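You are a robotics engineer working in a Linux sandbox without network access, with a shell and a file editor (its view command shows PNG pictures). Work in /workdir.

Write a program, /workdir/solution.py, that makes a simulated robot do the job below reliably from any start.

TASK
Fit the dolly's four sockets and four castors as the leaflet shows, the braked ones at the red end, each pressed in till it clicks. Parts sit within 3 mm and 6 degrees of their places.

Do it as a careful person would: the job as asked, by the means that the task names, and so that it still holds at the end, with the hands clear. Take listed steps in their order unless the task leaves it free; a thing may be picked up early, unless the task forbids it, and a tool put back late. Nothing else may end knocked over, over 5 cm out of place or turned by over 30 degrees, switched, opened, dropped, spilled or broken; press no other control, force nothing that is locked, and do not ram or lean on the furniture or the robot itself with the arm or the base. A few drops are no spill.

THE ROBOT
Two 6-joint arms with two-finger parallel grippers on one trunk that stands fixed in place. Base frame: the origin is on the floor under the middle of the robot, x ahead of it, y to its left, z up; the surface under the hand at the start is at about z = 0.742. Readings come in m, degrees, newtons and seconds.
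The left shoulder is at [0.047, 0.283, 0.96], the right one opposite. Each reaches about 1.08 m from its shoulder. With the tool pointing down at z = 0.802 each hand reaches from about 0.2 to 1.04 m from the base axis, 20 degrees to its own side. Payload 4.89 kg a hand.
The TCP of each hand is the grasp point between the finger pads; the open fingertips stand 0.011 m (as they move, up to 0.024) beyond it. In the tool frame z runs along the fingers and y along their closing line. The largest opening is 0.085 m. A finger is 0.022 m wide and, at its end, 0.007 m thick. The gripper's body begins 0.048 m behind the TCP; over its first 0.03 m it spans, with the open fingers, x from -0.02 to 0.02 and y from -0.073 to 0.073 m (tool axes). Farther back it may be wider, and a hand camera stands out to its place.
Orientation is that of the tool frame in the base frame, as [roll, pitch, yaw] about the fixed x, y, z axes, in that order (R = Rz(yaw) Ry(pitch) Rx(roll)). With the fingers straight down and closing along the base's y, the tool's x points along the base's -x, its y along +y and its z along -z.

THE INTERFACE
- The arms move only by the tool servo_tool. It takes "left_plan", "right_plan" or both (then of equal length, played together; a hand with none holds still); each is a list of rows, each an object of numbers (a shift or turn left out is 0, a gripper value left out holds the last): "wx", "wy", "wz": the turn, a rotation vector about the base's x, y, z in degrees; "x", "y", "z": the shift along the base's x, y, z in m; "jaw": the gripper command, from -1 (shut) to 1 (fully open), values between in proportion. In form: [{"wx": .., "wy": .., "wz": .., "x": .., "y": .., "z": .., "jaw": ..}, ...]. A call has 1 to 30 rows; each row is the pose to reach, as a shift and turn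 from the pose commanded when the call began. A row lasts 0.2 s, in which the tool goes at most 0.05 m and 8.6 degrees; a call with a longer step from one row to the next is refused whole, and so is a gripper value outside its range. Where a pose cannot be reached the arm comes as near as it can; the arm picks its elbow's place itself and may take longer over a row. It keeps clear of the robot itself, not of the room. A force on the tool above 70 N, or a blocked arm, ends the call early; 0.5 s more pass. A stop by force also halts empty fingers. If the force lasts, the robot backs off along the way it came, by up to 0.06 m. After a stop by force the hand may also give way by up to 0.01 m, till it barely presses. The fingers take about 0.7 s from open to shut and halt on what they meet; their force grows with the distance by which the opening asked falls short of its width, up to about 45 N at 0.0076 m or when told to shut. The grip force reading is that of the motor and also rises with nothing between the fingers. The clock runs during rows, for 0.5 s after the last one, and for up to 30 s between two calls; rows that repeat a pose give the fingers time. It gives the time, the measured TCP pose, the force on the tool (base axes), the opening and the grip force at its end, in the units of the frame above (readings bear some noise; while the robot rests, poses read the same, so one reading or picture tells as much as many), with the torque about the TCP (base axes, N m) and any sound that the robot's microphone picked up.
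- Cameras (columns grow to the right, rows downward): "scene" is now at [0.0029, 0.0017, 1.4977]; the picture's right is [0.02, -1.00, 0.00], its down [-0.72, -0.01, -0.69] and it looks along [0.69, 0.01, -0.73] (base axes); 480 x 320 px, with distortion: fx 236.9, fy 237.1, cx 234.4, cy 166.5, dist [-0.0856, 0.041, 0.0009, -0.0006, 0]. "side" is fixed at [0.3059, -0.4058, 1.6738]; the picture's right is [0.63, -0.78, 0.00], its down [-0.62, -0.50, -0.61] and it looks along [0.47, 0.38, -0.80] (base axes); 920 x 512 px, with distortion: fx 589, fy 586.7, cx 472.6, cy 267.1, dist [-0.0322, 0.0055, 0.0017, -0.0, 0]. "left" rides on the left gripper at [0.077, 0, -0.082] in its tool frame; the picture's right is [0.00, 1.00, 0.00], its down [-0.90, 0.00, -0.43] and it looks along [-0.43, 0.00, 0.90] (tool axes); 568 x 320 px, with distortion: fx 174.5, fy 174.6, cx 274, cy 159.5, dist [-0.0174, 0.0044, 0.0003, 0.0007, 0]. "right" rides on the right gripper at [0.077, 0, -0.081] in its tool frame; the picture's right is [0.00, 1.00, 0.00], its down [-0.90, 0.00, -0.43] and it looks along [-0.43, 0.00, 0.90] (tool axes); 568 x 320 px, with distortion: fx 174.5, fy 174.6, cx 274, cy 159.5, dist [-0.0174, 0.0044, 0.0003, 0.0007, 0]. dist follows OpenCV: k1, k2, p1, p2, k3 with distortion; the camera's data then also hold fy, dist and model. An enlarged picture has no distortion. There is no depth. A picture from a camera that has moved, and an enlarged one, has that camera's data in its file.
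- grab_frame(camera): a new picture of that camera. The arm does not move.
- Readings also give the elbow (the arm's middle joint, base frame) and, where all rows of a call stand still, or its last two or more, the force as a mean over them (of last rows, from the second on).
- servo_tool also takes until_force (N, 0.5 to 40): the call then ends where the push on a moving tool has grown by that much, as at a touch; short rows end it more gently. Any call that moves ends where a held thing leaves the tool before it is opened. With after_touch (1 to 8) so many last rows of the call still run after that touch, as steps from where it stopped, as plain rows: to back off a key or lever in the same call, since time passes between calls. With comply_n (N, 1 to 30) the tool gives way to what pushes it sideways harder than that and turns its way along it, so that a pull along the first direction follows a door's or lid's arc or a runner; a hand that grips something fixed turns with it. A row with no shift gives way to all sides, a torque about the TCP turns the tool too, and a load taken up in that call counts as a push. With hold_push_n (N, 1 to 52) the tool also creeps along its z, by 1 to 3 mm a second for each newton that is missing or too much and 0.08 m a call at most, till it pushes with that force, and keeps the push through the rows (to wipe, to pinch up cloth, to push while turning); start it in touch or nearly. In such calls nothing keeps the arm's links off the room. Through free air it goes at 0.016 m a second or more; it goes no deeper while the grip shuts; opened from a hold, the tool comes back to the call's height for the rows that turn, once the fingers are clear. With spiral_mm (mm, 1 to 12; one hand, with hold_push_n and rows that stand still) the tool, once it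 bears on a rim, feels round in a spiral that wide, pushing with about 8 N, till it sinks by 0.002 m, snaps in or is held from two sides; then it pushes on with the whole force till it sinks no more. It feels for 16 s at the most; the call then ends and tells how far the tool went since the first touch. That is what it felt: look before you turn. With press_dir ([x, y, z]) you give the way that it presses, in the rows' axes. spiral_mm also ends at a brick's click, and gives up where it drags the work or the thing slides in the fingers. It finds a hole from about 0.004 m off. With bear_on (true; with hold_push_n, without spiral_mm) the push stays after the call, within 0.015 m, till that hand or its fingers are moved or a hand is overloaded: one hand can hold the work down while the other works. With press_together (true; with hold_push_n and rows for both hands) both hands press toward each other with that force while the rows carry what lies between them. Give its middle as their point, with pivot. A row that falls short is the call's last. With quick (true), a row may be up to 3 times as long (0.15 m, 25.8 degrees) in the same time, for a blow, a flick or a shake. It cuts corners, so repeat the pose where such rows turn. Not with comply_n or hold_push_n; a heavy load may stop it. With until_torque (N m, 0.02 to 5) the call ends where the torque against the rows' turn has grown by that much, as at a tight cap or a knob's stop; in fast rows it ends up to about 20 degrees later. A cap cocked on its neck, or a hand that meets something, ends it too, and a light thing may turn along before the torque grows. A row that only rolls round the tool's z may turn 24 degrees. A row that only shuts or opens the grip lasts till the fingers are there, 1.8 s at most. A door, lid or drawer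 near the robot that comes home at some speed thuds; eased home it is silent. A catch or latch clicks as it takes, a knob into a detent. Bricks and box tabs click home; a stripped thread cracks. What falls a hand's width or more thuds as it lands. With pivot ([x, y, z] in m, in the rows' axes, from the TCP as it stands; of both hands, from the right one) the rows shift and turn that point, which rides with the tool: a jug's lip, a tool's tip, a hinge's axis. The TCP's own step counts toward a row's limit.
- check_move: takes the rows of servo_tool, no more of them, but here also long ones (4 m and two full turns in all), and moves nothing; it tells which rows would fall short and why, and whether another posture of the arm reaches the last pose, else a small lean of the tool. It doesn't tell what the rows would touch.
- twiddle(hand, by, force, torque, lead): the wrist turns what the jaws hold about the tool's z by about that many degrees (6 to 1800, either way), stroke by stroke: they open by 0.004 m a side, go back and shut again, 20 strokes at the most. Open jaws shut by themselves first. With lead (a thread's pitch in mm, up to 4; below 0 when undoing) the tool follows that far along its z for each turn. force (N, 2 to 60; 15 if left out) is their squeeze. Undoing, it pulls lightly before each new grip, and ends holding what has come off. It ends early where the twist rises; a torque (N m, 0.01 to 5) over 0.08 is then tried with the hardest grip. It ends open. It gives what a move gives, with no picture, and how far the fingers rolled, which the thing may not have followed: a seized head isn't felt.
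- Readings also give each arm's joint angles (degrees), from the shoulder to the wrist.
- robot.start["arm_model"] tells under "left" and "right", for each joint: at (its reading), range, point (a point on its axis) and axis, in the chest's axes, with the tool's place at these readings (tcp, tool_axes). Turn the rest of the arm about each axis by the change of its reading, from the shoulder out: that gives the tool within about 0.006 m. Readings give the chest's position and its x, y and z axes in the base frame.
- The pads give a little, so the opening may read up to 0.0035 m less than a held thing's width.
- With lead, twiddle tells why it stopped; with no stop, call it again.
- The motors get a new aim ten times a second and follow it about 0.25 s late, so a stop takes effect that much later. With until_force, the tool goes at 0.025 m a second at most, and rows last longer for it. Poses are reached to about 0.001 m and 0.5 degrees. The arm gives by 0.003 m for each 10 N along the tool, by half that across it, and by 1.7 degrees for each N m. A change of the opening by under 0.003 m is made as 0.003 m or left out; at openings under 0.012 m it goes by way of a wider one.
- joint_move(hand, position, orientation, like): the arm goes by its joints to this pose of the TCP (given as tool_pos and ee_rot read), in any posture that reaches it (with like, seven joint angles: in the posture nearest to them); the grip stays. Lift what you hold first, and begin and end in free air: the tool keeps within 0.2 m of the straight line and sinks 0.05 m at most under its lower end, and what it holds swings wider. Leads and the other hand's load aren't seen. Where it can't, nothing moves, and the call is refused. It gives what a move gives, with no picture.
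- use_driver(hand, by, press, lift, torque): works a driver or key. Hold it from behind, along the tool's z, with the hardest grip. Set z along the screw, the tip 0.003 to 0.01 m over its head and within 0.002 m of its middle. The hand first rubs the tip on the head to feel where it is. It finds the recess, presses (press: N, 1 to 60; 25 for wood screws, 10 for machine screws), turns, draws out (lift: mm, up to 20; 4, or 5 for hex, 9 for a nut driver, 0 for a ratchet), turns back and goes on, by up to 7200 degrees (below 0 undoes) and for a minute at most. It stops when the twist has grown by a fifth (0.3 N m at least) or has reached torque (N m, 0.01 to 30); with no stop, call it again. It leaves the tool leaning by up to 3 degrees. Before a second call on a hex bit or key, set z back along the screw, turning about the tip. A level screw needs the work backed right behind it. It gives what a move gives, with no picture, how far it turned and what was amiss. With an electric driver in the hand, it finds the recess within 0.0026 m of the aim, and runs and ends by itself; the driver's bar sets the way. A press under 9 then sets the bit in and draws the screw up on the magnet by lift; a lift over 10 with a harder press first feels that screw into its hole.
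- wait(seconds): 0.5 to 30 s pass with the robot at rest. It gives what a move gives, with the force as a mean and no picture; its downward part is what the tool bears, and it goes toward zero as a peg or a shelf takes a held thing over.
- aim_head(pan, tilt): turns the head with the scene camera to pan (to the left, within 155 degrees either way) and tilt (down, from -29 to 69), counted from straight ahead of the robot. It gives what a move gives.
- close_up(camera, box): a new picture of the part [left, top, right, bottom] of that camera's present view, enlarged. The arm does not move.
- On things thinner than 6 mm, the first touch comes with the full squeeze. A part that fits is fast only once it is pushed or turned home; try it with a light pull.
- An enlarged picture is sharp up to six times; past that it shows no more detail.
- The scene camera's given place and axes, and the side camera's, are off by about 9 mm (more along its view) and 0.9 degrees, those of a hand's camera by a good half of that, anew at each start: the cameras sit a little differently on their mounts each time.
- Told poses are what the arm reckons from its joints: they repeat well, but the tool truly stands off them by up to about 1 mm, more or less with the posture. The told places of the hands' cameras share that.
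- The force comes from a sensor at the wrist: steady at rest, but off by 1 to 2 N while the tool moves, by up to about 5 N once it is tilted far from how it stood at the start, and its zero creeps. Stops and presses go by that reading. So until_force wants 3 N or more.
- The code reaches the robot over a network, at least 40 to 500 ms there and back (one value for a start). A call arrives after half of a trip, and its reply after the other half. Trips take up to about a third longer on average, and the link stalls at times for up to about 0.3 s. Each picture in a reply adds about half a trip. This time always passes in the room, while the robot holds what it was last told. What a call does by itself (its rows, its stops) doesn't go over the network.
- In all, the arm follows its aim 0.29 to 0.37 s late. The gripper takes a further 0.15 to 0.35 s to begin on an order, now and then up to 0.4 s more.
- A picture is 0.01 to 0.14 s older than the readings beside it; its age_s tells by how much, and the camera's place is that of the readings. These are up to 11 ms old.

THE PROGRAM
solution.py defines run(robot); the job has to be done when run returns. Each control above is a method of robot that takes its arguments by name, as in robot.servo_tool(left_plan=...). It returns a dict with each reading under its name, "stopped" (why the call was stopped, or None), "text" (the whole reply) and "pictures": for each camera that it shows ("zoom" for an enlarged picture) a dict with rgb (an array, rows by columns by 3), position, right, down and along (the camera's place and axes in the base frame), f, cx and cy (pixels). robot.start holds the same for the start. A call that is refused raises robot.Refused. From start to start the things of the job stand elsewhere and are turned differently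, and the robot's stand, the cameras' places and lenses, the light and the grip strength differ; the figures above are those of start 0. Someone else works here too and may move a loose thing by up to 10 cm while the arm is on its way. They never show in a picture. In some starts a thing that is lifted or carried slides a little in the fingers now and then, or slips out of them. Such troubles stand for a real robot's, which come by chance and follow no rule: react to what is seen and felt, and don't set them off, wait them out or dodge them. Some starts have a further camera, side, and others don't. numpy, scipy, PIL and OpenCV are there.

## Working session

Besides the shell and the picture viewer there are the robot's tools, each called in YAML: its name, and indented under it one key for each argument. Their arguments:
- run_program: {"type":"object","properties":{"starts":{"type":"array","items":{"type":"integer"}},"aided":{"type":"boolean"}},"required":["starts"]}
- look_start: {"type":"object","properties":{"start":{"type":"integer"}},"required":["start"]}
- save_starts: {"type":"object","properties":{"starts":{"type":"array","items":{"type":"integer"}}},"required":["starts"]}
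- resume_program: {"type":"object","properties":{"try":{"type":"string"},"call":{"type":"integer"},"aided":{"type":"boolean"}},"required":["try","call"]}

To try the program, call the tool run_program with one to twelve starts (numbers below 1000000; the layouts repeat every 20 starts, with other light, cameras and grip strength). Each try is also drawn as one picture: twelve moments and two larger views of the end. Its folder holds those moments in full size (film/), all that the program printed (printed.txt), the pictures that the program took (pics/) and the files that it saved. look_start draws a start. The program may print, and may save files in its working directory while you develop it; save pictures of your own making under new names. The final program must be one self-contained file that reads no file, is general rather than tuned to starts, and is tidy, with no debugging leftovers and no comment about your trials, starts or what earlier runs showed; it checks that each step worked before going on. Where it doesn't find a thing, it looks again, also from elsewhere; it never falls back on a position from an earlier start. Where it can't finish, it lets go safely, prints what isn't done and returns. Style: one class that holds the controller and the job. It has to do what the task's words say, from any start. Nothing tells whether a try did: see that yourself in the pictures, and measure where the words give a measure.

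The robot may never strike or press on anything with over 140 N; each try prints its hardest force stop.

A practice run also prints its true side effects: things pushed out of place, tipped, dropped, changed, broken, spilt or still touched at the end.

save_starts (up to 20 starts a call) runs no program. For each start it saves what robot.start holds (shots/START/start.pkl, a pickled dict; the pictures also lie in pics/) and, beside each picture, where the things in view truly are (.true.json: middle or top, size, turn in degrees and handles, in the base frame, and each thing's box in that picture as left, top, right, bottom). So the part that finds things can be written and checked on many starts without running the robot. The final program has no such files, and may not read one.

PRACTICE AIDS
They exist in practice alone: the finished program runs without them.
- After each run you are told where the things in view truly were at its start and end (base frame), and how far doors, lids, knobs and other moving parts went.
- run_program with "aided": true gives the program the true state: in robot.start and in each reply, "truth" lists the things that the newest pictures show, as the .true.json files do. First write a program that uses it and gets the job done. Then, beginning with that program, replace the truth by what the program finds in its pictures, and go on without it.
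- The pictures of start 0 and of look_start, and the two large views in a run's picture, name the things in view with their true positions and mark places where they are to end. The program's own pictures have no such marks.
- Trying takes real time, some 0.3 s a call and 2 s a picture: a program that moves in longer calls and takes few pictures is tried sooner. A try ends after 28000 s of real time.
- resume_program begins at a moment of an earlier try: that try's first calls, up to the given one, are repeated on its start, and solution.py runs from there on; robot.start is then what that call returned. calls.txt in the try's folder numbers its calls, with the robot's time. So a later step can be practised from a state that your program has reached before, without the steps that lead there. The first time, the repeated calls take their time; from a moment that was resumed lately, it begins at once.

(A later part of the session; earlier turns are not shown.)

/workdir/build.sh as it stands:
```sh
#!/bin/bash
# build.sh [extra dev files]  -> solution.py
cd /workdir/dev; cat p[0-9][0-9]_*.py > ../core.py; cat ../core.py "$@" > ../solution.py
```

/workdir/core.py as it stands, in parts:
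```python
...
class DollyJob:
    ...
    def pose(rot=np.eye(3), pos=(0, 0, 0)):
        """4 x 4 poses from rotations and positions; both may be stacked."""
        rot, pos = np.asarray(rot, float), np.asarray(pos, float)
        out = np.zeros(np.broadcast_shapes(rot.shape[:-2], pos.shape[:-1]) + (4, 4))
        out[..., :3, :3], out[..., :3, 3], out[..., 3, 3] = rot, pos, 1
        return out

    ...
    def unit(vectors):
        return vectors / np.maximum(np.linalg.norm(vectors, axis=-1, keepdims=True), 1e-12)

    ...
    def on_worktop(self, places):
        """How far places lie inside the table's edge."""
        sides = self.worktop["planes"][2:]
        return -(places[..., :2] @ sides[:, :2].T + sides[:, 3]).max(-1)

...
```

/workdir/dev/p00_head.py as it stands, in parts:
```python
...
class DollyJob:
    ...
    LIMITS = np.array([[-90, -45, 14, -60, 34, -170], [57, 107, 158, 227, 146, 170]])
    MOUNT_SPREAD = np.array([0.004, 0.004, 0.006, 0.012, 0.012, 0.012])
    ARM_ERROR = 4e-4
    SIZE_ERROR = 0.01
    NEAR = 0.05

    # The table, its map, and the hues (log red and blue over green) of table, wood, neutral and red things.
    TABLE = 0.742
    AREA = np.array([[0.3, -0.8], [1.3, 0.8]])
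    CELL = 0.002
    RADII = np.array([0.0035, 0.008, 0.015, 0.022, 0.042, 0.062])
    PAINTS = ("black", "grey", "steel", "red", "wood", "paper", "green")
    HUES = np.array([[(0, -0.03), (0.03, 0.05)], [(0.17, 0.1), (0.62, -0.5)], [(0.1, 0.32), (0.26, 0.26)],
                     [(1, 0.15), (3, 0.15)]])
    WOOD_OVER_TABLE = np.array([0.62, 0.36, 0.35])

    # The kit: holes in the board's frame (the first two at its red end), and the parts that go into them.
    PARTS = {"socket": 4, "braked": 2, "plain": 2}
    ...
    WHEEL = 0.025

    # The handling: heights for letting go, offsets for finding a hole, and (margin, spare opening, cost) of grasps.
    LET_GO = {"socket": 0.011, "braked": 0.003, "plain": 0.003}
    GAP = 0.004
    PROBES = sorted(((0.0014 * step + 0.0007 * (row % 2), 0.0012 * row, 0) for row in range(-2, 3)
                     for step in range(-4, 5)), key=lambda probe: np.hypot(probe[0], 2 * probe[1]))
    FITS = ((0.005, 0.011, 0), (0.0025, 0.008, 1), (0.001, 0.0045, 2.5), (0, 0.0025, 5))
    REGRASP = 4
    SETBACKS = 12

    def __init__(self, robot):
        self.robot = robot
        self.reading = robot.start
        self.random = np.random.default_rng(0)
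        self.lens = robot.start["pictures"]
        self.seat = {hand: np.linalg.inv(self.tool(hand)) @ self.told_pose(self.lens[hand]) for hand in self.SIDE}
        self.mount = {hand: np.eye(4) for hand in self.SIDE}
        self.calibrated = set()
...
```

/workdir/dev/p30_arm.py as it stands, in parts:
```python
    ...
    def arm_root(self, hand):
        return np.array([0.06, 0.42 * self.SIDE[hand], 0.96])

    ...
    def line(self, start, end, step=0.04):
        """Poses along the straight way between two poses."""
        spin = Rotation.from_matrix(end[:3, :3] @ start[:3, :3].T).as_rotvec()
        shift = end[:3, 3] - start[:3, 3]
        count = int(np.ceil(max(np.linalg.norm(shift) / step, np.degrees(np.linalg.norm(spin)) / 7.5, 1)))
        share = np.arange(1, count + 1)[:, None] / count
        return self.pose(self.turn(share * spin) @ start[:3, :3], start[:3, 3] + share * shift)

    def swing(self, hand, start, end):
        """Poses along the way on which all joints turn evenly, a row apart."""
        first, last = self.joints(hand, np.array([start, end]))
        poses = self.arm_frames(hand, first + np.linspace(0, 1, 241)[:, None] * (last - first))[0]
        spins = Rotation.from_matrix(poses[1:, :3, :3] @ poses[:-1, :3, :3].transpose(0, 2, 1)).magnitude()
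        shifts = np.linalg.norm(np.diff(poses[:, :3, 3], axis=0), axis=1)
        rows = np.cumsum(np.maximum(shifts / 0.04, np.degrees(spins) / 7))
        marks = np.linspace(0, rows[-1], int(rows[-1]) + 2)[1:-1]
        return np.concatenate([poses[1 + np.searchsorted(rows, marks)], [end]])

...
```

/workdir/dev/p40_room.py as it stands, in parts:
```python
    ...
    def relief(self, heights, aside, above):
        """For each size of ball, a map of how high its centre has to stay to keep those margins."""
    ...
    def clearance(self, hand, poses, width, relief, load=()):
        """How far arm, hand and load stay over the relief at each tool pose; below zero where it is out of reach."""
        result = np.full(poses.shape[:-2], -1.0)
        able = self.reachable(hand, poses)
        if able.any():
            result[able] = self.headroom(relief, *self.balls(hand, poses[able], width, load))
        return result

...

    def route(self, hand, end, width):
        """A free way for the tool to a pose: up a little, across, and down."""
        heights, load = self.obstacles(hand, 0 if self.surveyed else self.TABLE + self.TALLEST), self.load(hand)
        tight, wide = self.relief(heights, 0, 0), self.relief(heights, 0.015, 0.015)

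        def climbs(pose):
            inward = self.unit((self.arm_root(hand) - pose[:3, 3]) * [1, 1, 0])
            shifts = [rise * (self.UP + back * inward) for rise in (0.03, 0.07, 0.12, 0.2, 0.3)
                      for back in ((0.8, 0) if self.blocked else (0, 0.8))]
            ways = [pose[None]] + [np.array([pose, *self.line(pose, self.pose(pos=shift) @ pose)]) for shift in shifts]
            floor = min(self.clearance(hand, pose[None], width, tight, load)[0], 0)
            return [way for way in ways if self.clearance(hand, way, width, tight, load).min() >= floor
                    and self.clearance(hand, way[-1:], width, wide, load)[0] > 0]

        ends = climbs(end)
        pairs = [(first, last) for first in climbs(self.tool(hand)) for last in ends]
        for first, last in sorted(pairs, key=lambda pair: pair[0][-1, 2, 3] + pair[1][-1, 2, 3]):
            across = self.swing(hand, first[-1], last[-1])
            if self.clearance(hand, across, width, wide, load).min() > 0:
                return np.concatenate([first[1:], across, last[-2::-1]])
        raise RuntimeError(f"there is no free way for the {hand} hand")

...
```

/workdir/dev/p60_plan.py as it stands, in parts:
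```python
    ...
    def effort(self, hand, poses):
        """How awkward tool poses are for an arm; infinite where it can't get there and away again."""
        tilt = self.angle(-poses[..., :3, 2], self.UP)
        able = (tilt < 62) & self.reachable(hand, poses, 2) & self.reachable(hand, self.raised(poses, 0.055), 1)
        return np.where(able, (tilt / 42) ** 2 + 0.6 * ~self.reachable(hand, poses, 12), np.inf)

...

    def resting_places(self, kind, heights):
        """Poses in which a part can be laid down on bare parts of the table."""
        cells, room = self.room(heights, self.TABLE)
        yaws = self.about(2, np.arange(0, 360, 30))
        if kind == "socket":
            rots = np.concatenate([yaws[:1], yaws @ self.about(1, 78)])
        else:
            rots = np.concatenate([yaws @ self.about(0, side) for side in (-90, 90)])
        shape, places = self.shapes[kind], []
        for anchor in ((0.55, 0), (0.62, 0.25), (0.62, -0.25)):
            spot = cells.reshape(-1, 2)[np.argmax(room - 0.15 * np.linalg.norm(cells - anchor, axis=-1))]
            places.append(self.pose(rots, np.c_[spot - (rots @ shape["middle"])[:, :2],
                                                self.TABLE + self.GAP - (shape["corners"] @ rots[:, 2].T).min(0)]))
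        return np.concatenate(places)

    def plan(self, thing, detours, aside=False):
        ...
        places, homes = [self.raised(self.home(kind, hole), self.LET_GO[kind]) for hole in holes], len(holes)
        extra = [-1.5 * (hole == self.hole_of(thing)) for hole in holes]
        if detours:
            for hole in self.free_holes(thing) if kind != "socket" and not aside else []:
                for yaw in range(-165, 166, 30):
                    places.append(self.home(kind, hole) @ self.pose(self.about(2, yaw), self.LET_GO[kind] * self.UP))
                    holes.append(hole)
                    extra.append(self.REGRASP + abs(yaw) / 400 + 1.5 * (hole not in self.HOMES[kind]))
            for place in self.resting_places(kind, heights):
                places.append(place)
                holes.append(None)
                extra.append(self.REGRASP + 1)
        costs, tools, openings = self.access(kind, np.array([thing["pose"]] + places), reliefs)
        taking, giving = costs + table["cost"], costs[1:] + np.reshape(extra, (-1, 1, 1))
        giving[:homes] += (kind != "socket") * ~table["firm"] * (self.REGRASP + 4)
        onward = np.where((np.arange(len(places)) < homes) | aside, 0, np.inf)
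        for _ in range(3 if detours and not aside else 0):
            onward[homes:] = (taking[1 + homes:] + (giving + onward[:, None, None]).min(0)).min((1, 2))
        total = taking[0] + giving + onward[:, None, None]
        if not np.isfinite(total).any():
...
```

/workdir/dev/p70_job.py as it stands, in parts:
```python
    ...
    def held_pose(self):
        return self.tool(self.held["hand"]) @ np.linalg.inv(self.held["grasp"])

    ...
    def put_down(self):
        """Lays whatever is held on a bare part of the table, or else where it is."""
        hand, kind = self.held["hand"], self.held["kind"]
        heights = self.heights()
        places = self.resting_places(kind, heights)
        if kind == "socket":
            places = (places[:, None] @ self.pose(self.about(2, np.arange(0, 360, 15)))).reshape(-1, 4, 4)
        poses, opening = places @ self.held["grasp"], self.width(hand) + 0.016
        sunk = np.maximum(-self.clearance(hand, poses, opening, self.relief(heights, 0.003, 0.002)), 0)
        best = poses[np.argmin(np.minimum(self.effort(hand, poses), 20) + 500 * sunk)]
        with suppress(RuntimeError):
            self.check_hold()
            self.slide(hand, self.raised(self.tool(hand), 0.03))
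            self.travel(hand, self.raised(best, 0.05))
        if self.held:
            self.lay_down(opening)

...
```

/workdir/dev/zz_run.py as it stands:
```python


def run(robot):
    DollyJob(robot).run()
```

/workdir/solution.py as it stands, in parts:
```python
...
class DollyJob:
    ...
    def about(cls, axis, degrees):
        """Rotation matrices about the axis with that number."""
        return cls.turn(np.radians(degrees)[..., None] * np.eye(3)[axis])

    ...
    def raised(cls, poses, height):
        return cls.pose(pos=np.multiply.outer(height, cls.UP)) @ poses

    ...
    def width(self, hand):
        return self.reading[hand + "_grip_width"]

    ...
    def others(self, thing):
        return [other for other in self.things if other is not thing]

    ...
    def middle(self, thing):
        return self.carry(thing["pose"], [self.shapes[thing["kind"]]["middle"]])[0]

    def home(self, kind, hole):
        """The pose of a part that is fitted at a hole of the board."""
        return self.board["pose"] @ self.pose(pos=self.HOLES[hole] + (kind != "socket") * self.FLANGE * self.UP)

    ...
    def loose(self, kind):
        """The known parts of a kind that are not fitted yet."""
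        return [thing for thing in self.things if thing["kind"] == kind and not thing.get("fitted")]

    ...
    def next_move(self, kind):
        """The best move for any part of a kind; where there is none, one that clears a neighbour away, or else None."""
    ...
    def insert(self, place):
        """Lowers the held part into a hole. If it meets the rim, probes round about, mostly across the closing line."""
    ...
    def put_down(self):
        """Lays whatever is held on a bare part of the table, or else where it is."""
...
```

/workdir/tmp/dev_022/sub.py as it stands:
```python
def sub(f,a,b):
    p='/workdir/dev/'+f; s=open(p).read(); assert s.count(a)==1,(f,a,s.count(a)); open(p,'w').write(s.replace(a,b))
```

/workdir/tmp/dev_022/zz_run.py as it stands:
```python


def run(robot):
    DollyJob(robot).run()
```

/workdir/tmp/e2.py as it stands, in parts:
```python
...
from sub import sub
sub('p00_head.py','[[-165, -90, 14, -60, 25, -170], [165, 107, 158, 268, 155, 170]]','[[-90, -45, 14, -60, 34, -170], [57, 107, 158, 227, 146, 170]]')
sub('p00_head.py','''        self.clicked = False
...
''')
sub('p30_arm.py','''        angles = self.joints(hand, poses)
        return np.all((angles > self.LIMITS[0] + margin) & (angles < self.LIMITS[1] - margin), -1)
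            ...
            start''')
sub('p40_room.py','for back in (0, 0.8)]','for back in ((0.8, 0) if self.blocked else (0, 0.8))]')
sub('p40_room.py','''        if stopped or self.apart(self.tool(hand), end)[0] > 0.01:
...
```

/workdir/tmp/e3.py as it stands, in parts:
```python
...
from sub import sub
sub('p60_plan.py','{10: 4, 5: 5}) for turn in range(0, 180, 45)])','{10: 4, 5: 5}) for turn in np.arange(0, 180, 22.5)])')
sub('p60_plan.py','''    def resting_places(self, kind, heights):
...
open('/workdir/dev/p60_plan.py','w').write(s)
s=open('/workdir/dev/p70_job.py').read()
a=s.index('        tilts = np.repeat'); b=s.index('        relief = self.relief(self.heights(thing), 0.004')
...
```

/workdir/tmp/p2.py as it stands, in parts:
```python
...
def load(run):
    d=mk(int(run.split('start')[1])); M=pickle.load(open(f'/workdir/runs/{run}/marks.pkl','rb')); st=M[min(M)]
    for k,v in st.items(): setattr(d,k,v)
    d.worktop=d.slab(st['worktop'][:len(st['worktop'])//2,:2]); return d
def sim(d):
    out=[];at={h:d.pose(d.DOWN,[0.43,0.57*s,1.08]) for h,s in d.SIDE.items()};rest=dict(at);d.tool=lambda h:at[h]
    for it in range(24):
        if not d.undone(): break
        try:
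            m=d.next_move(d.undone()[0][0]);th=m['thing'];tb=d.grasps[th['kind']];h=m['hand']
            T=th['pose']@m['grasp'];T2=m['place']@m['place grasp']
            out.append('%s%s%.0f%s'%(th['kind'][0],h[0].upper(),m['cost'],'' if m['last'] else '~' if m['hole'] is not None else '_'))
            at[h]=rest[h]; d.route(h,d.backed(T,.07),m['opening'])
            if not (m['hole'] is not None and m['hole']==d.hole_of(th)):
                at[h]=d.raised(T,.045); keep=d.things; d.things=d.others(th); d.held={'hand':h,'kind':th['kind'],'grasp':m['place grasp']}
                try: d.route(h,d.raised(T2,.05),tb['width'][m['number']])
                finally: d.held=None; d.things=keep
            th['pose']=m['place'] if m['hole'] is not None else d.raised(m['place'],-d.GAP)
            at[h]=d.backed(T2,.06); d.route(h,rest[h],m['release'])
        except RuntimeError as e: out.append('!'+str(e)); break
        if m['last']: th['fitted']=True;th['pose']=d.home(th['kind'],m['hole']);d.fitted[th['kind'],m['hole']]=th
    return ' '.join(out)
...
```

```bash
cd /workdir && cp -r dev tmp/dev_024 && cd dev && python3 - <<'E'
from sub import sub
sub('p00_head.py','''    AREA = np.array([[0.3, -0.8], [1.3, 0.8]])
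''','''    AREA = np.array([[0.26, -0.8], [1.3, 0.8]])
''')
sub('p00_head.py','''    AREA = np.array([[0.26, -0.8], [1.3, 0.8]])
''','''    AREA = np.array([[0.3, -0.8], [1.3, 0.8]])
''')
sub('p00_head.py','''    REGRASP = 4
''','''    REGRASP = 4
    BRINK = 0.23
''')
sub('p40_room.py','''    def route(self, hand, end, width):
        """A free way for the tool to a pose: up a little, across, and down."""
''','''    def brink(self, poses):
        """How far poses lie within the strip along the table's edge, where parts are best not handled."""
        return np.maximum(self.BRINK - self.on_worktop(poses[..., :3, 3]), 0)

    def route(self, hand, end, width):
        """A free way for the tool to a pose: up a little, across, and down. A load goes slowly and well inside."""
''')
sub('p40_room.py','''        tight, wide = self.relief(heights, 0, 0), self.relief(heights, 0.015, 0.015)

        def climbs(pose):
            inward = self.unit((self.arm_root(hand) - pose[:3, 3]) * [1, 1, 0])
            shifts = [rise * (self.UP + back * inward) for rise in (0.03, 0.07, 0.12, 0.2, 0.3)
                      for back in ((0.8, 0) if self.blocked else (0, 0.8))]
            ways = [pose[None]] + [np.array([pose, *self.line(pose, self.pose(pos=shift) @ pose)]) for shift in shifts]
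''','''        tight, wide = self.relief(heights, 0, 0), self.relief(heights, 0.015, 0.015)
        step, slants = (0.025, (0, 0.8, 0.4, -0.6)) if len(load) else (0.04, (0, 0.8))

        def price(way):
            return way[-1, 2, 3] + (3 * self.brink(way[-1]) if len(load) else 0)

        def climbs(pose):
            inward = self.unit((self.arm_root(hand) - pose[:3, 3]) * [1, 1, 0])
            tops = [self.pose(pos=rise * (self.UP + slant * inward)) @ pose for rise in (0.03, 0.07, 0.12, 0.2, 0.3)
                    for slant in (slants[::-1] if self.blocked else slants)]
            ways = [pose[None]] + [np.array([pose, *self.line(pose, top, step)]) for top in tops]
''')
sub('p40_room.py','''key=lambda pair: pair[0][-1, 2, 3] + pair[1][-1, 2, 3]):
            across = self.swing(hand, first[-1], last[-1])
''','''key=lambda pair: price(pair[0]) + price(pair[1])):
            across = self.swing(hand, first[-1], last[-1], step)
''')
sub('p30_arm.py','def swing(self, hand, start, end):','def swing(self, hand, start, end, step):')
sub('p30_arm.py','shifts / 0.04,','shifts / step,')
sub('p60_plan.py','''        """Poses in which a part can be laid down on bare parts of the table."""
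        cells, room = self.room(heights, self.TABLE)
''','''        """Poses in which a part can be laid down on bare parts of the table, roomy ones and ones far from its edge."""
        cells, room = self.room(heights, self.TABLE)
        inner = room + 0.7 * np.minimum(self.on_worktop(cells), self.BRINK)
''')
sub('p60_plan.py','''        for anchor in ((0.55, 0), (0.62, 0.25), (0.62, -0.25)):
            spot = cells.reshape(-1, 2)[np.argmax(room - 0.15 * np.linalg.norm(cells - anchor, axis=-1))]
''','''        for anchor, merit in (((0.55, 0), room), ((0.55, 0), inner), ((0.62, 0.25), inner), ((0.62, -0.25), inner),
                              ((0.62, 0.25), room), ((0.62, -0.25), room)):
            spot = cells.reshape(-1, 2)[np.argmax(merit - 0.15 * np.linalg.norm(cells - anchor, axis=-1))]
''')
sub('p60_plan.py','extra.append(self.REGRASP + 1)','extra.append(self.REGRASP + 1 + 30 * self.brink(place))')
sub('p70_job.py','''np.minimum(self.effort(hand, poses), 20) + 500 * sunk)]''','''np.minimum(self.effort(hand, poses), 20) + 500 * sunk + 30 * self.brink(places))]''')
E
cd .. && ./build.sh zz_run.py && time OMP_NUM_THREADS=1 python3 tmp/p4.py | sed -E 's/s[LR][0-9]+\[w28 c0.0\][^|]*\| //g; s/[bp][LR]-?[01]\[w28 c0.5\] ?\|?//g'
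```

```text
start500 e33/33 z13 n17 | bR13_[w50 c0.6]e17/17 z10 n22 | bR8~[w50 c0.6]e22/22 z14 n35 |  e30/30 z13 n10 | pR8~[w50 c0.6]e20/20 z16 n25 | 
start501 e31/31 z13 n15 | bR13_[w50 c0.6]e23/23 z7 n12 | bR7~[w50 c0.6]e23/23 z13 n25 |  e22/22 z13 n43 | pL8~[w50 c0.6]e18/18 z25 n24 | 
start302 bR8~[w50 c0.6]e15/15 z20 n39 |  bR8~[w50 c0.6]e23/23 z16 n27 |  e24/24 z13 n11 | pR8~[w50 c0.6]e20/20 z13 n37 | 
start603 bL8~[w50 c0.6]e29/29 z13 n27 |  bR15_[w32 c3.0]e20/20 z7 n17 | bL7~[w50 c0.6]e23/23 z20 n34 |  pR19_[w10 c4.0]e26/27 z10 n24 | pL7~[w50 c0.6]e27/27 z13 n19 |  pR20_[w10 c5.0]e23/23 z8 n16 | pL7~[w50 c0.6]e27/27 z13 n20 | 
start604 bR10~[w50 c0.6]e19/19 z13 n32 | bL1[w28 c2.0] | bL18_[w50 c1.4]e23/23 z11 n39 | bR10~[w50 c0.6]e23/23 z20 n28 | bR1[w28 c2.0] | pR8~[w50 c0.6]e16/16 z18 n25 |  pR18_[w10 c5.0]e23/23 z13 n21 | pL7~[w50 c0.6]e23/23 z13 n26 | 
start305 e28/28 z13 n14 | bR9~[w50 c0.6]e18/18 z18 n26 |  e34/34 z13 n28 | e30/30 z20 n32
start306 e26/26 z13 n20 | bR8~[w50 c1.0]e22/22 z16 n29 |  pR8~[w50 c0.6]e20/20 z13 n27 |  pR13~[w50 c0.6]e28/28 z16 n28 | pL4~[w50 c0.3] | 
start607 e30/30 z16 n21 | bR13_[w50 c0.6]e23/23 z13 n29 | bL7~[w50 c0.6]e23/23 z13 n23 |  e35/35 z13 n34 | pR9~[w50 c0.6]e14/14 z16 n29 | 
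start308 bR8~[w50 c0.6]e24/24 z13 n26 |  bR13_[w50 c0.6]e17/17 z10 n39 | bL8~[w50 c0.6]e23/23 z13 n27 |  pR8~[w50 c0.6]e24/24 z16 n22 |  pR18_[w10 c5.0]e23/23 z14 n34 | pL8~[w50 c0.6]e23/23 z20 n30 | 
start609 e23/23 z16 n23 | bR8~[w50 c0.6]e15/15 z25 n46 |  pR8~[w50 c0.6]e32/32 z13 n27 |  pR19_[w10 c4.0]e20/20 z18 n22 | pL7~[w50 c0.6]e37/39 z20 n30 | 
start610 sL11_[w32 c3.0]e30/30 z9 n24 | e22/22 z13 n20 | bR9~[w50 c1.0]e23/23 z25 n27 |  e28/29 z13 n19 | pL8~[w50 c0.6]e20/20 z16 n29 | 
start311 e22/22 z13 n25 | bL16_[w32 c3.0]e20/20 z9 n37 | bL8~[w50 c0.6]e20/20 z18 n39 |  e26/26 z13 n12 | pR8~[w50 c0.6]e28/30 z20 n22 | 
start512 sR11_[w18 c1.5]e25/25 z14 n41 | bR8~[w50 c0.6]e31/38 z18 n26 |  bL9~[w50 c0.6]e17/17 z19 n26 |  e15/15 z33 n50 | pR8~[w50 c0.6]e18/18 z25 n24 | 
start313 e27/27 z13 n18 | bR18_[w10 c5.0]e19/19 z7 n24 | bL8~[w50 c0.6]e24/28 z13 n27 |  pR8~[w50 c0.6]e17/17 z13 n25 |  pR8~[w50 c0.6]e22/22 z16 n26 | 
start514 e29/29 z13 n15 | bR9~[w50 c1.0]e28/28 z16 n27 |  pR8~[w50 c0.6]e20/20 z16 n28 |  pR10~[w50 c1.0]e28/28 z26 n31 | 
start315 e24/24 z13 n17 | bR8~[w50 c0.6]e28/28 z18 n40 |  pR9~[w50 c1.0]e14/14 z25 n35 |  pL11~[w50 c1.0]e14/14 z20 n23 | 
start516 sL11_[w18 c1.5]e20/20 z10 n28 | e30/30 z13 n19 | bR15_[w32 c3.0]e18/18 z13 n33 | bL7~[w50 c0.6]e23/23 z13 n24 |  pR6~[w50 c0.3]e32/33 z13 n19 |  pL8~[w50 c1.0]e19/19 z18 n32 | 
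start517 e28/28 z13 n28 | bR8~[w50 c0.6]e16/16 z16 n28 |  pR8~[w50 c0.6]e27/27 z16 n29 |  pR8~[w50 c0.6]e14/14 z25 n40 | 
start518 e25/25 z16 n18 | bR9~[w50 c0.6]e18/18 z13 n33 |  e30/30 z13 n9 | pR23_[w10 c5.0]e13/13 z18 n19 | pR8~[w50 c0.6]e34/34 z13 n32 | 
start519 bR8~[w50 c0.6]e16/16 z20 n38 |  bL13_[w50 c0.6]e22/22 z10 n8 | bL7~[w50 c0.6]e22/22 z16 n26 |  pR8~[w50 c0.6]e19/19 z20 n24 |  pR14_[w50 c0.6]e22/22 z10 n18 | pL8~[w50 c0.6]e22/22 z16 n32 | 
real	3m53.956s
user	7m15.510s
sys	0m6.993s
```

View /workdir/tmp/a.png

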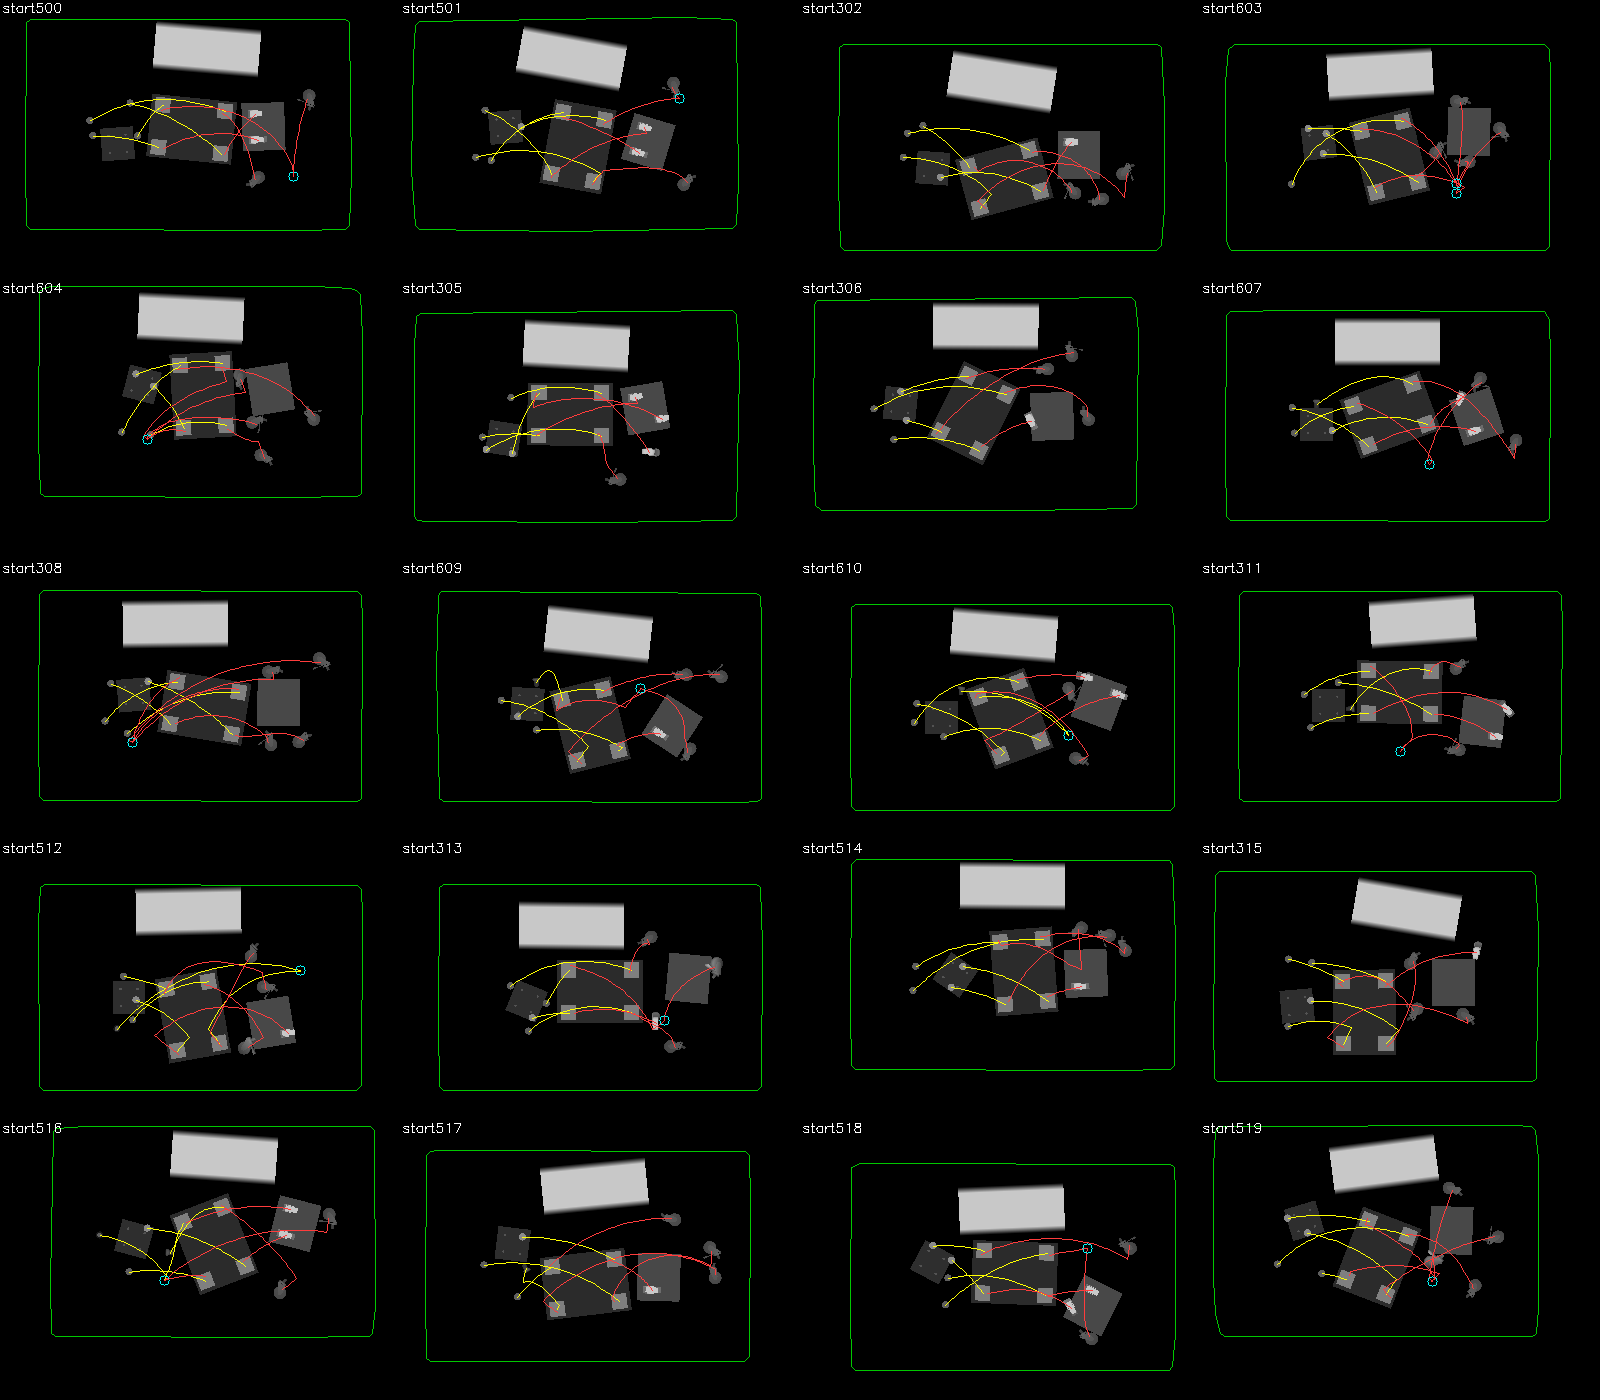

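```bash
cd /workdir/dev && python3 - <<'E'
from sub import sub
sub('p40_room.py','''        step, slants = (0.025, (0, 0.8, 0.4, -0.6)) if len(load) else (0.04, (0, 0.8))

        def price(way):
            return way[-1, 2, 3] + (3 * self.brink(way[-1]) if len(load) else 0)
''','''        step, slants = (0.025, (0, 0.4, 0.8)) if len(load) else (0.04, (0, 0.8))

        def price(way):
            return way[-1, 2, 3] + 3 * bool(len(load)) * max(self.brink(way[-1]) - self.brink(way[0]), 0)
''')
sub('p60_plan.py','''    def resting_places(self, kind, heights):
        """Poses in which a part can be laid down on bare parts of the table, roomy ones and ones far from its edge."""
''','''    def resting_places(self, kind, heights, near):
        """Poses in which a part can be laid on the bare table, and their costs: best near a point and well inside."""
''')
sub('p60_plan.py','''        for anchor, merit in (((0.55, 0), room), ((0.55, 0), inner), ((0.62, 0.25), inner), ((0.62, -0.25), inner),
                              ((0.62, 0.25), room), ((0.62, -0.25), room)):
''','''        for anchor, merit in ((near[:2], inner), ((0.6, 0.2), inner), ((0.6, -0.2), inner),
                              ((0.55, 0), room), ((0.62, 0.25), room), ((0.62, -0.25), room)):
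''')
sub('p60_plan.py','''        return np.concatenate(places)
''','''        places = np.concatenate(places)
        return places, 30 * self.brink(places) + 2 * np.linalg.norm(places[:, :3, 3] - near, axis=1)
''')
sub('p60_plan.py','''            for place in self.resting_places(kind, heights):
''','''            for place, cost in zip(*self.resting_places(kind, heights, self.middle(thing))):
''')
sub('p60_plan.py','extra.append(self.REGRASP + 1 + 30 * self.brink(place))','extra.append(self.REGRASP + 0.5 + cost)')
sub('p70_job.py','''        places = self.resting_places(kind, heights)
        if kind == "socket":
            places = (places[:, None] @ self.pose(self.about(2, np.arange(0, 360, 15)))).reshape(-1, 4, 4)
        poses, opening = places @ self.held["grasp"], self.width(hand) + 0.016
        sunk = np.maximum(-self.clearance(hand, poses, opening, self.relief(heights, 0.003, 0.002)), 0)
        best = poses[np.argmin(np.minimum(self.effort(hand, poses), 20) + 500 * sunk + 30 * self.brink(places))]
''','''        places, costs = self.resting_places(kind, heights, self.held_pose()[:3, 3])
        spins = self.pose(self.about(2, np.arange(0, 360, 15 if kind == "socket" else 360)))
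        poses, opening = places @ spins[:, None] @ self.held["grasp"], self.width(hand) + 0.016
        sunk = np.maximum(-self.clearance(hand, poses, opening, self.relief(heights, 0.003, 0.002)), 0)
        best = poses.reshape(-1, 4, 4)[np.argmin(costs + np.minimum(self.effort(hand, poses), 20) + 500 * sunk)]
''')
E
cd .. && ./build.sh zz_run.py && awk 'length>120' solution.py; time OMP_NUM_THREADS=1 python3 tmp/p4.py | sed -E 's/s[LR][0-9]+\[w28 c0.0\][^|]*\| //g; s/[bp][LR]-?[01]\[w28 c0.5\] ?\|?//g'
```

```text
start500 e33/33 z13 n17 | bR13_[w50 c0.6]e17/17 z8 n20 | bR8~[w50 c0.6]e22/22 z16 n35 |  e30/30 z13 n10 | pR8~[w50 c0.6]e20/20 z16 n25 | 
start501 e31/31 z13 n15 | bR13_[w50 c0.6]e24/25 z7 n21 | bR7~[w50 c0.6]e25/25 z20 n22 |  e22/22 z13 n43 | pL8~[w50 c0.6]e18/18 z13 n20 | 
start302 bR8~[w50 c0.6]e15/15 z18 n31 |  bR8~[w50 c0.6]e23/23 z16 n28 |  e24/24 z13 n11 | pR8~[w50 c0.6]e20/20 z13 n35 | 
start603 bL8~[w50 c0.6]e29/29 z13 n27 |  bR15_[w32 c3.0]e20/20 z7 n17 | bL7~[w50 c0.6]e22/22 z18 n34 |  pL19_[w10 c4.0]e27/27 z7 n16 | pR8~[w50 c0.6]e27/27 z16 n29 |  pR21_[w10 c5.0]e23/23 z7 n14 | pR8~[w50 c0.6]e27/27 z13 n30 | 
start604 bR10~[w50 c0.6]e19/19 z13 n32 | bL1[w28 c2.0] | bR18_[w50 c1.4]e24/24 z7 n35 | bR10~[w50 c0.6]e24/24 z13 n35 | bR1[w28 c2.0] | pR8~[w50 c0.6]e16/16 z16 n21 |  pR18_[w10 c5.0]e22/22 z10 n24 | pR7~[w50 c0.6]e22/22 z25 n29 | 
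start305 e28/28 z13 n14 | bR9~[w50 c0.6]e18/18 z16 n24 |  e34/34 z13 n28 | e30/30 z20 n32
start306 e26/26 z13 n20 | bR8~[w50 c1.0]e22/22 z16 n29 |  pR8~[w50 c0.6]e20/20 z13 n26 |  pR13~[w50 c0.6]e28/28 z16 n28 | pL4~[w50 c0.3] | 
start607 e30/30 z16 n21 | bR13_[w50 c0.6]e22/22 z7 n20 | bR7~[w50 c0.6]e22/22 z20 n25 |  e35/35 z13 n34 | pR9~[w50 c0.6]e14/14 z20 n28 | 
start308 bR8~[w50 c0.6]e24/24 z13 n26 |  bR13_[w50 c0.6]e17/17 z7 n17 | bR8~[w50 c0.6]e23/23 z13 n25 |  pR8~[w50 c0.6]e24/24 z16 n22 |  pR18_[w10 c5.0]e23/24 z10 n30 | pR8~[w50 c0.6]e24/24 z13 n31 | 
start609 e23/23 z13 n21 | bR8~[w50 c0.6]e15/15 z20 n43 |  pR8~[w50 c0.6]e32/32 z13 n27 |  pR19_[w10 c4.0]e20/20 z9 n20 | pL7~[w50 c0.6]e38/39 z20 n30 | 
start610 sL11_[w32 c3.0]e28/28 z7 n37 | e22/22 z13 n20 | bR9~[w50 c1.0]e23/23 z25 n29 |  e28/29 z13 n19 | pL8~[w50 c0.6]e20/20 z20 n30 | 
start311 e22/22 z13 n25 | bL16_[w32 c3.0]e20/20 z7 n15 | bL8~[w50 c0.6]e20/20 z18 n26 |  e26/26 z13 n12 | pR8~[w50 c0.6]e28/30 z20 n22 | 
start512 sL11_[w18 c1.5]e21/22 z10 n23 | bR8~[w50 c0.6]e35/38 z20 n26 |  bL9~[w50 c0.6]e17/17 z13 n22 |  e15/15 z13 n40 | pR8~[w50 c0.6]e18/18 z16 n22 | 
start313 e27/27 z13 n18 | bR18_[w10 c5.0]e19/19 z7 n24 | bL8~[w50 c0.6]e24/28 z13 n27 |  pR8~[w50 c0.6]e17/17 z16 n23 |  pR8~[w50 c0.6]e22/22 z16 n24 | 
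start514 e29/29 z13 n15 | bR9~[w50 c1.0]e28/28 z16 n27 |  pR8~[w50 c0.6]e20/20 z16 n28 |  pR10~[w50 c1.0]e28/28 z26 n31 | 
start315 e24/24 z13 n17 | bR8~[w50 c0.6]e26/28 z25 n44 |  pR9~[w50 c1.0]e14/14 z16 n30 |  pL11~[w50 c1.0]e14/14 z20 n23 | 
start516 sL11_[w18 c1.5]e20/20 z10 n31 | e30/30 z13 n19 | bR15_[w32 c3.0]e18/18 z7 n19 | bR7~[w50 c0.6]e23/23 z26 n38 |  pR6~[w50 c0.3]e32/33 z13 n19 |  pL8~[w50 c1.0]e19/19 z16 n31 | 
start517 e28/28 z13 n28 | bR8~[w50 c0.6]e16/16 z20 n28 |  pR8~[w50 c0.6]e27/27 z16 n29 |  pR8~[w50 c0.6]e14/14 z16 n34 | 
start518 e25/25 z16 n18 | bR9~[w50 c0.6]e18/18 z16 n33 |  e30/30 z13 n9 | pR23_[w10 c5.0]e13/13 z10 n16 | pR8~[w50 c0.6]e23/23 z13 n29 | 
start519 bR8~[w50 c0.6]e16/16 z16 n36 |  bL13_[w50 c0.6]e22/22 z7 n13 | bR7~[w50 c0.6]e22/22 z16 n26 |  pR8~[w50 c0.6]e19/19 z20 n25 |  pR14_[w50 c0.6]e22/22 z10 n20 | pL8~[w50 c0.6]e22/22 z25 n31 | 
real	3m48.807s
user	7m6.030s
sys	0m7.585s
```

View /workdir/tmp/a.png

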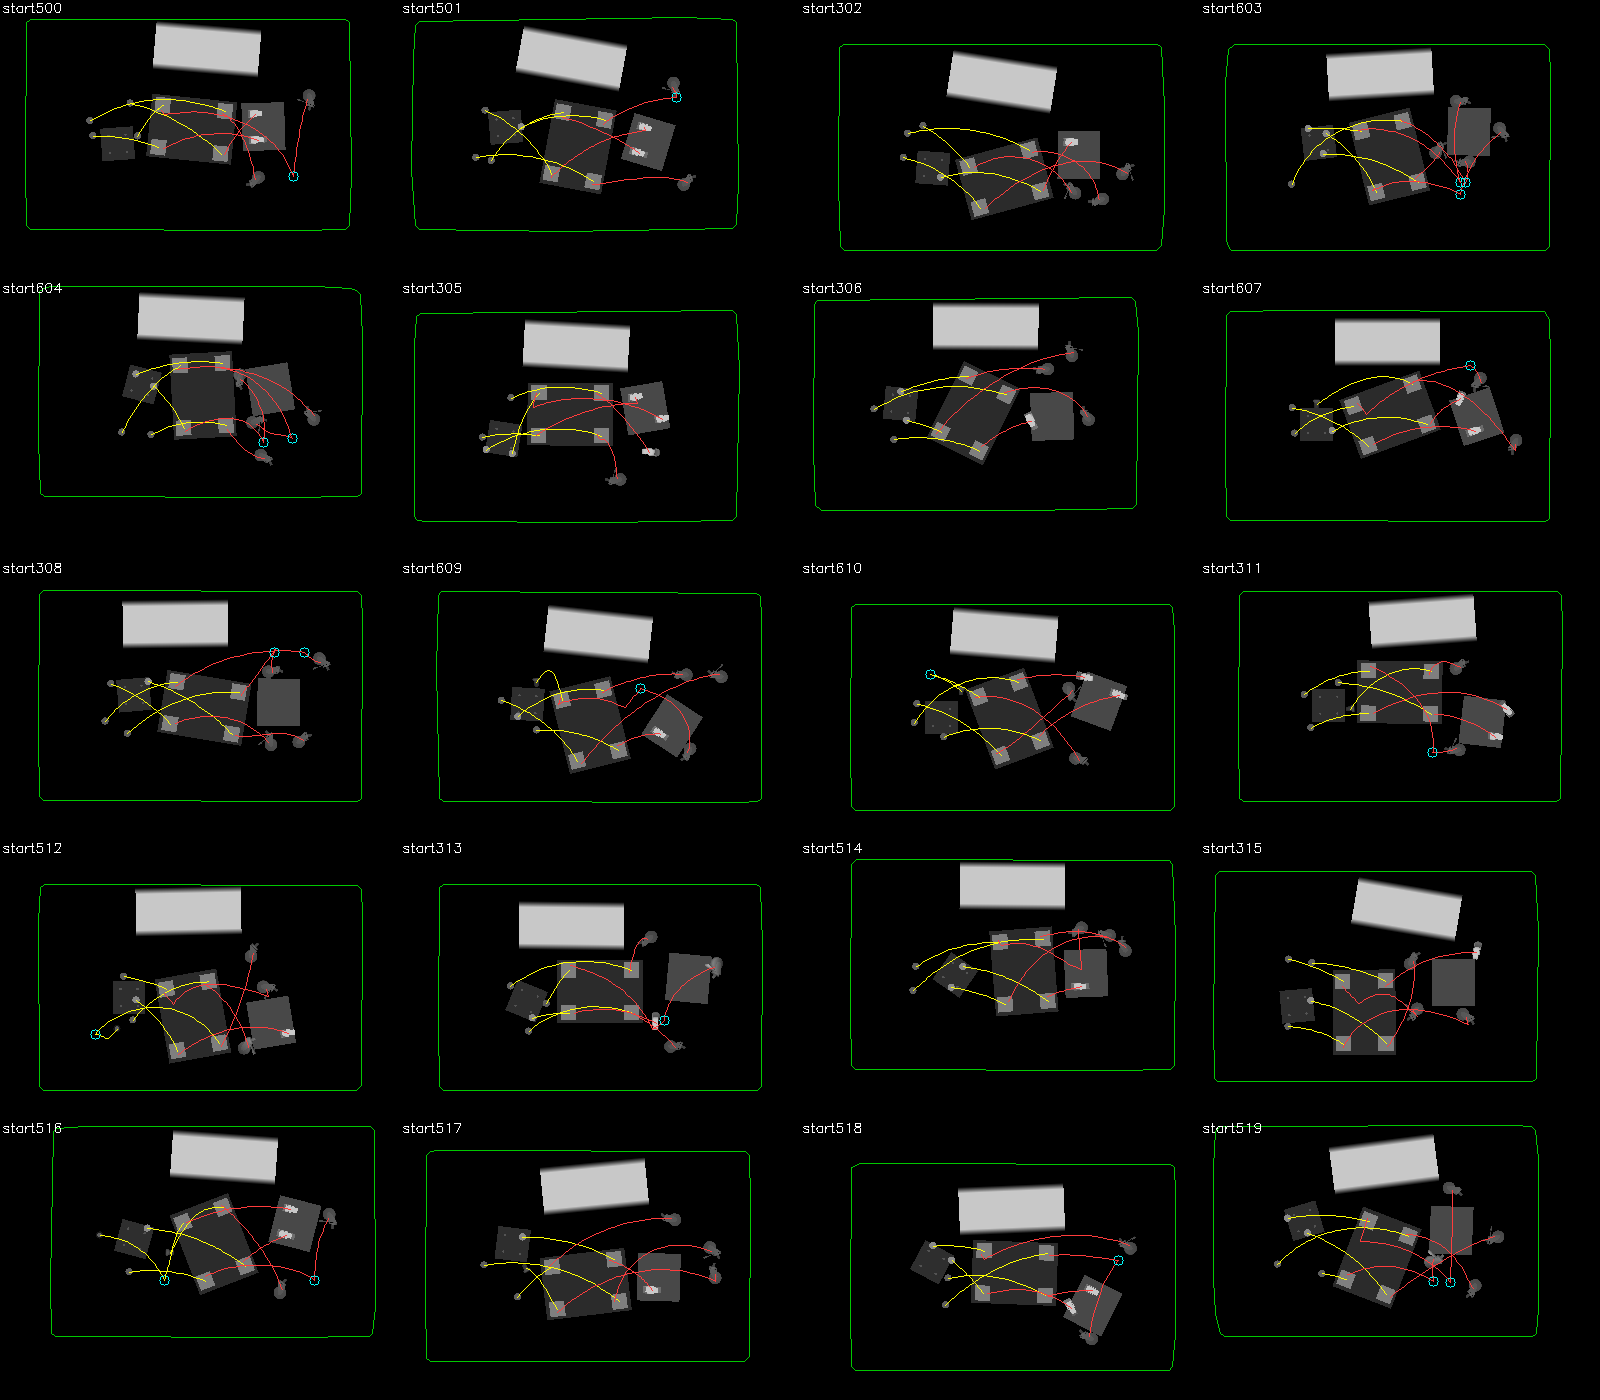

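```bash
cd /workdir && ./build.sh zz_run.py && python3 -m py_compile solution.py && diff tmp/solution_024.py solution.py; awk 'length>120' solution.py; ls runs | tail -5
```

```text
52a53
>     BRINK = 0.23
729c730
<     def swing(self, hand, start, end):
---
>     def swing(self, hand, start, end, step):
735c736
<         rows = np.cumsum(np.maximum(shifts / 0.04, np.degrees(spins) / 7))
---
>         rows = np.cumsum(np.maximum(shifts / step, np.degrees(spins) / 7))
866a868,871
>     def brink(self, poses):
>         """How far poses lie within the strip along the table's edge, where parts are best not handled."""
>         return np.maximum(self.BRINK - self.on_worktop(poses[..., :3, 3]), 0)
> 
868c873
<         """A free way for the tool to a pose: up a little, across, and down."""
---
>         """A free way for the tool to a pose: up a little, across, and down. A load goes slowly and well inside."""
870a876,879
>         step, slants = (0.025, (0, 0.4, 0.8)) if len(load) else (0.04, (0, 0.8))
> 
>         def price(way):
>             return way[-1, 2, 3] + 3 * bool(len(load)) * max(self.brink(way[-1]) - self.brink(way[0]), 0)
874,876c883,885
<             shifts = [rise * (self.UP + back * inward) for rise in (0.03, 0.07, 0.12, 0.2, 0.3)
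<                       for back in ((0.8, 0) if self.blocked else (0, 0.8))]
<             ways = [pose[None]] + [np.array([pose, *self.line(pose, self.pose(pos=shift) @ pose)]) for shift in shifts]
---
>             tops = [self.pose(pos=rise * (self.UP + slant * inward)) @ pose for rise in (0.03, 0.07, 0.12, 0.2, 0.3)
>                     for slant in (slants[::-1] if self.blocked else slants)]
>             ways = [pose[None]] + [np.array([pose, *self.line(pose, top, step)]) for top in tops]
883,884c892,893
<         for first, last in sorted(pairs, key=lambda pair: pair[0][-1, 2, 3] + pair[1][-1, 2, 3]):
<             across = self.swing(hand, first[-1], last[-1])
---
>         for first, last in sorted(pairs, key=lambda pair: price(pair[0]) + price(pair[1])):
>             across = self.swing(hand, first[-1], last[-1], step)
1138,1139c1147,1148
<     def resting_places(self, kind, heights):
<         """Poses in which a part can be laid down on bare parts of the table."""
---
>     def resting_places(self, kind, heights, near):
>         """Poses in which a part can be laid on the bare table, and their costs: best near a point and well inside."""
1140a1150
>         inner = room + 0.7 * np.minimum(self.on_worktop(cells), self.BRINK)
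1147,1148c1157,1159
<         for anchor in ((0.55, 0), (0.62, 0.25), (0.62, -0.25)):
<             spot = cells.reshape(-1, 2)[np.argmax(room - 0.15 * np.linalg.norm(cells - anchor, axis=-1))]
---
>         for anchor, merit in ((near[:2], inner), ((0.6, 0.2), inner), ((0.6, -0.2), inner),
>                               ((0.55, 0), room), ((0.62, 0.25), room), ((0.62, -0.25), room)):
>             spot = cells.reshape(-1, 2)[np.argmax(merit - 0.15 * np.linalg.norm(cells - anchor, axis=-1))]
1151c1162,1163
<         return np.concatenate(places)
---
>         places = np.concatenate(places)
>         return places, 30 * self.brink(places) + 2 * np.linalg.norm(places[:, :3, 3] - near, axis=1)
1168c1180
<             for place in self.resting_places(kind, heights):
---
>             for place, cost in zip(*self.resting_places(kind, heights, self.middle(thing))):
1171c1183
<                 extra.append(self.REGRASP + 1)
---
>                 extra.append(self.REGRASP + 0.5 + cost)
1463,1466c1475,1477
<         places = self.resting_places(kind, heights)
<         if kind == "socket":
<             places = (places[:, None] @ self.pose(self.about(2, np.arange(0, 360, 15)))).reshape(-1, 4, 4)
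<         poses, opening = places @ self.held["grasp"], self.width(hand) + 0.016
---
>         places, costs = self.resting_places(kind, heights, self.held_pose()[:3, 3])
>         spins = self.pose(self.about(2, np.arange(0, 360, 15 if kind == "socket" else 360)))
>         poses, opening = places @ spins[:, None] @ self.held["grasp"], self.width(hand) + 0.016
1468c1479
<         best = poses[np.argmin(np.minimum(self.effort(hand, poses), 20) + 500 * sunk)]
---
>         best = poses.reshape(-1, 4, 4)[np.argmin(costs + np.minimum(self.effort(hand, poses), 20) + 500 * sunk)]
033_start2096
034_start2096
035_start2096
036_start2096
037_start2096
```

```bash
cd /workdir && cat > tmp/p5.py <<'E'
import sys; sys.path.insert(0,'/workdir/dev'); sys.path.insert(0,'/workdir/tmp')
from off import *
from p2 import load
for run,kind in (('023_start603','socket'),('023_start603','plain'),('022_start519','braked')):
    d=load(run)
    for h in range(4 if kind!='socket' else 0):
        th=d.loose('socket')[0]; th.update(fitted=True,pose=d.home('socket',h)); d.fitted['socket',h]=th
    m=d.next_move(kind); h=m['hand']; d.things=d.others(m['thing'])
    at={h:d.raised(m['place']@m['place grasp'],.05)}; d.tool=lambda k:at[k]; w=d.grasps[kind]['width'][m['number']]; d.width=lambda k:w
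    d.held={'hand':h,'kind':kind,'grasp':m['place grasp'],'width':w}
    d.slide=lambda *a:False
    def travel(k,p): print(run,kind,len(d.route(k,p,w)),'rows to',(p@np.linalg.inv(d.held['grasp']))[:3,3],'from',d.held_pose()[:3,3],'edge',d.on_worktop(p[:3,3]).round(2))
    d.travel=travel; d.lay_down=lambda o:None
    t=time.time(); d.put_down(); print(round(time.time()-t,1))
E
python3 tmp/p5.py && cp solution.py tmp/solution_038.py
```

```text
023_start603 socket 7 rows to [ 0.528 -0.224  0.82 ] from [ 0.5727 -0.0701  0.845 ] edge 0.23
0.2
023_start603 plain 1 rows to [ 0.5932 -0.2642  0.812 ] from [ 0.5932 -0.2642  0.812 ] edge 0.3
0.2
022_start519 braked 19 rows to [ 0.6745 -0.1849  0.812 ] from [0.6023 0.0574 0.845 ] edge 0.19
0.3
```

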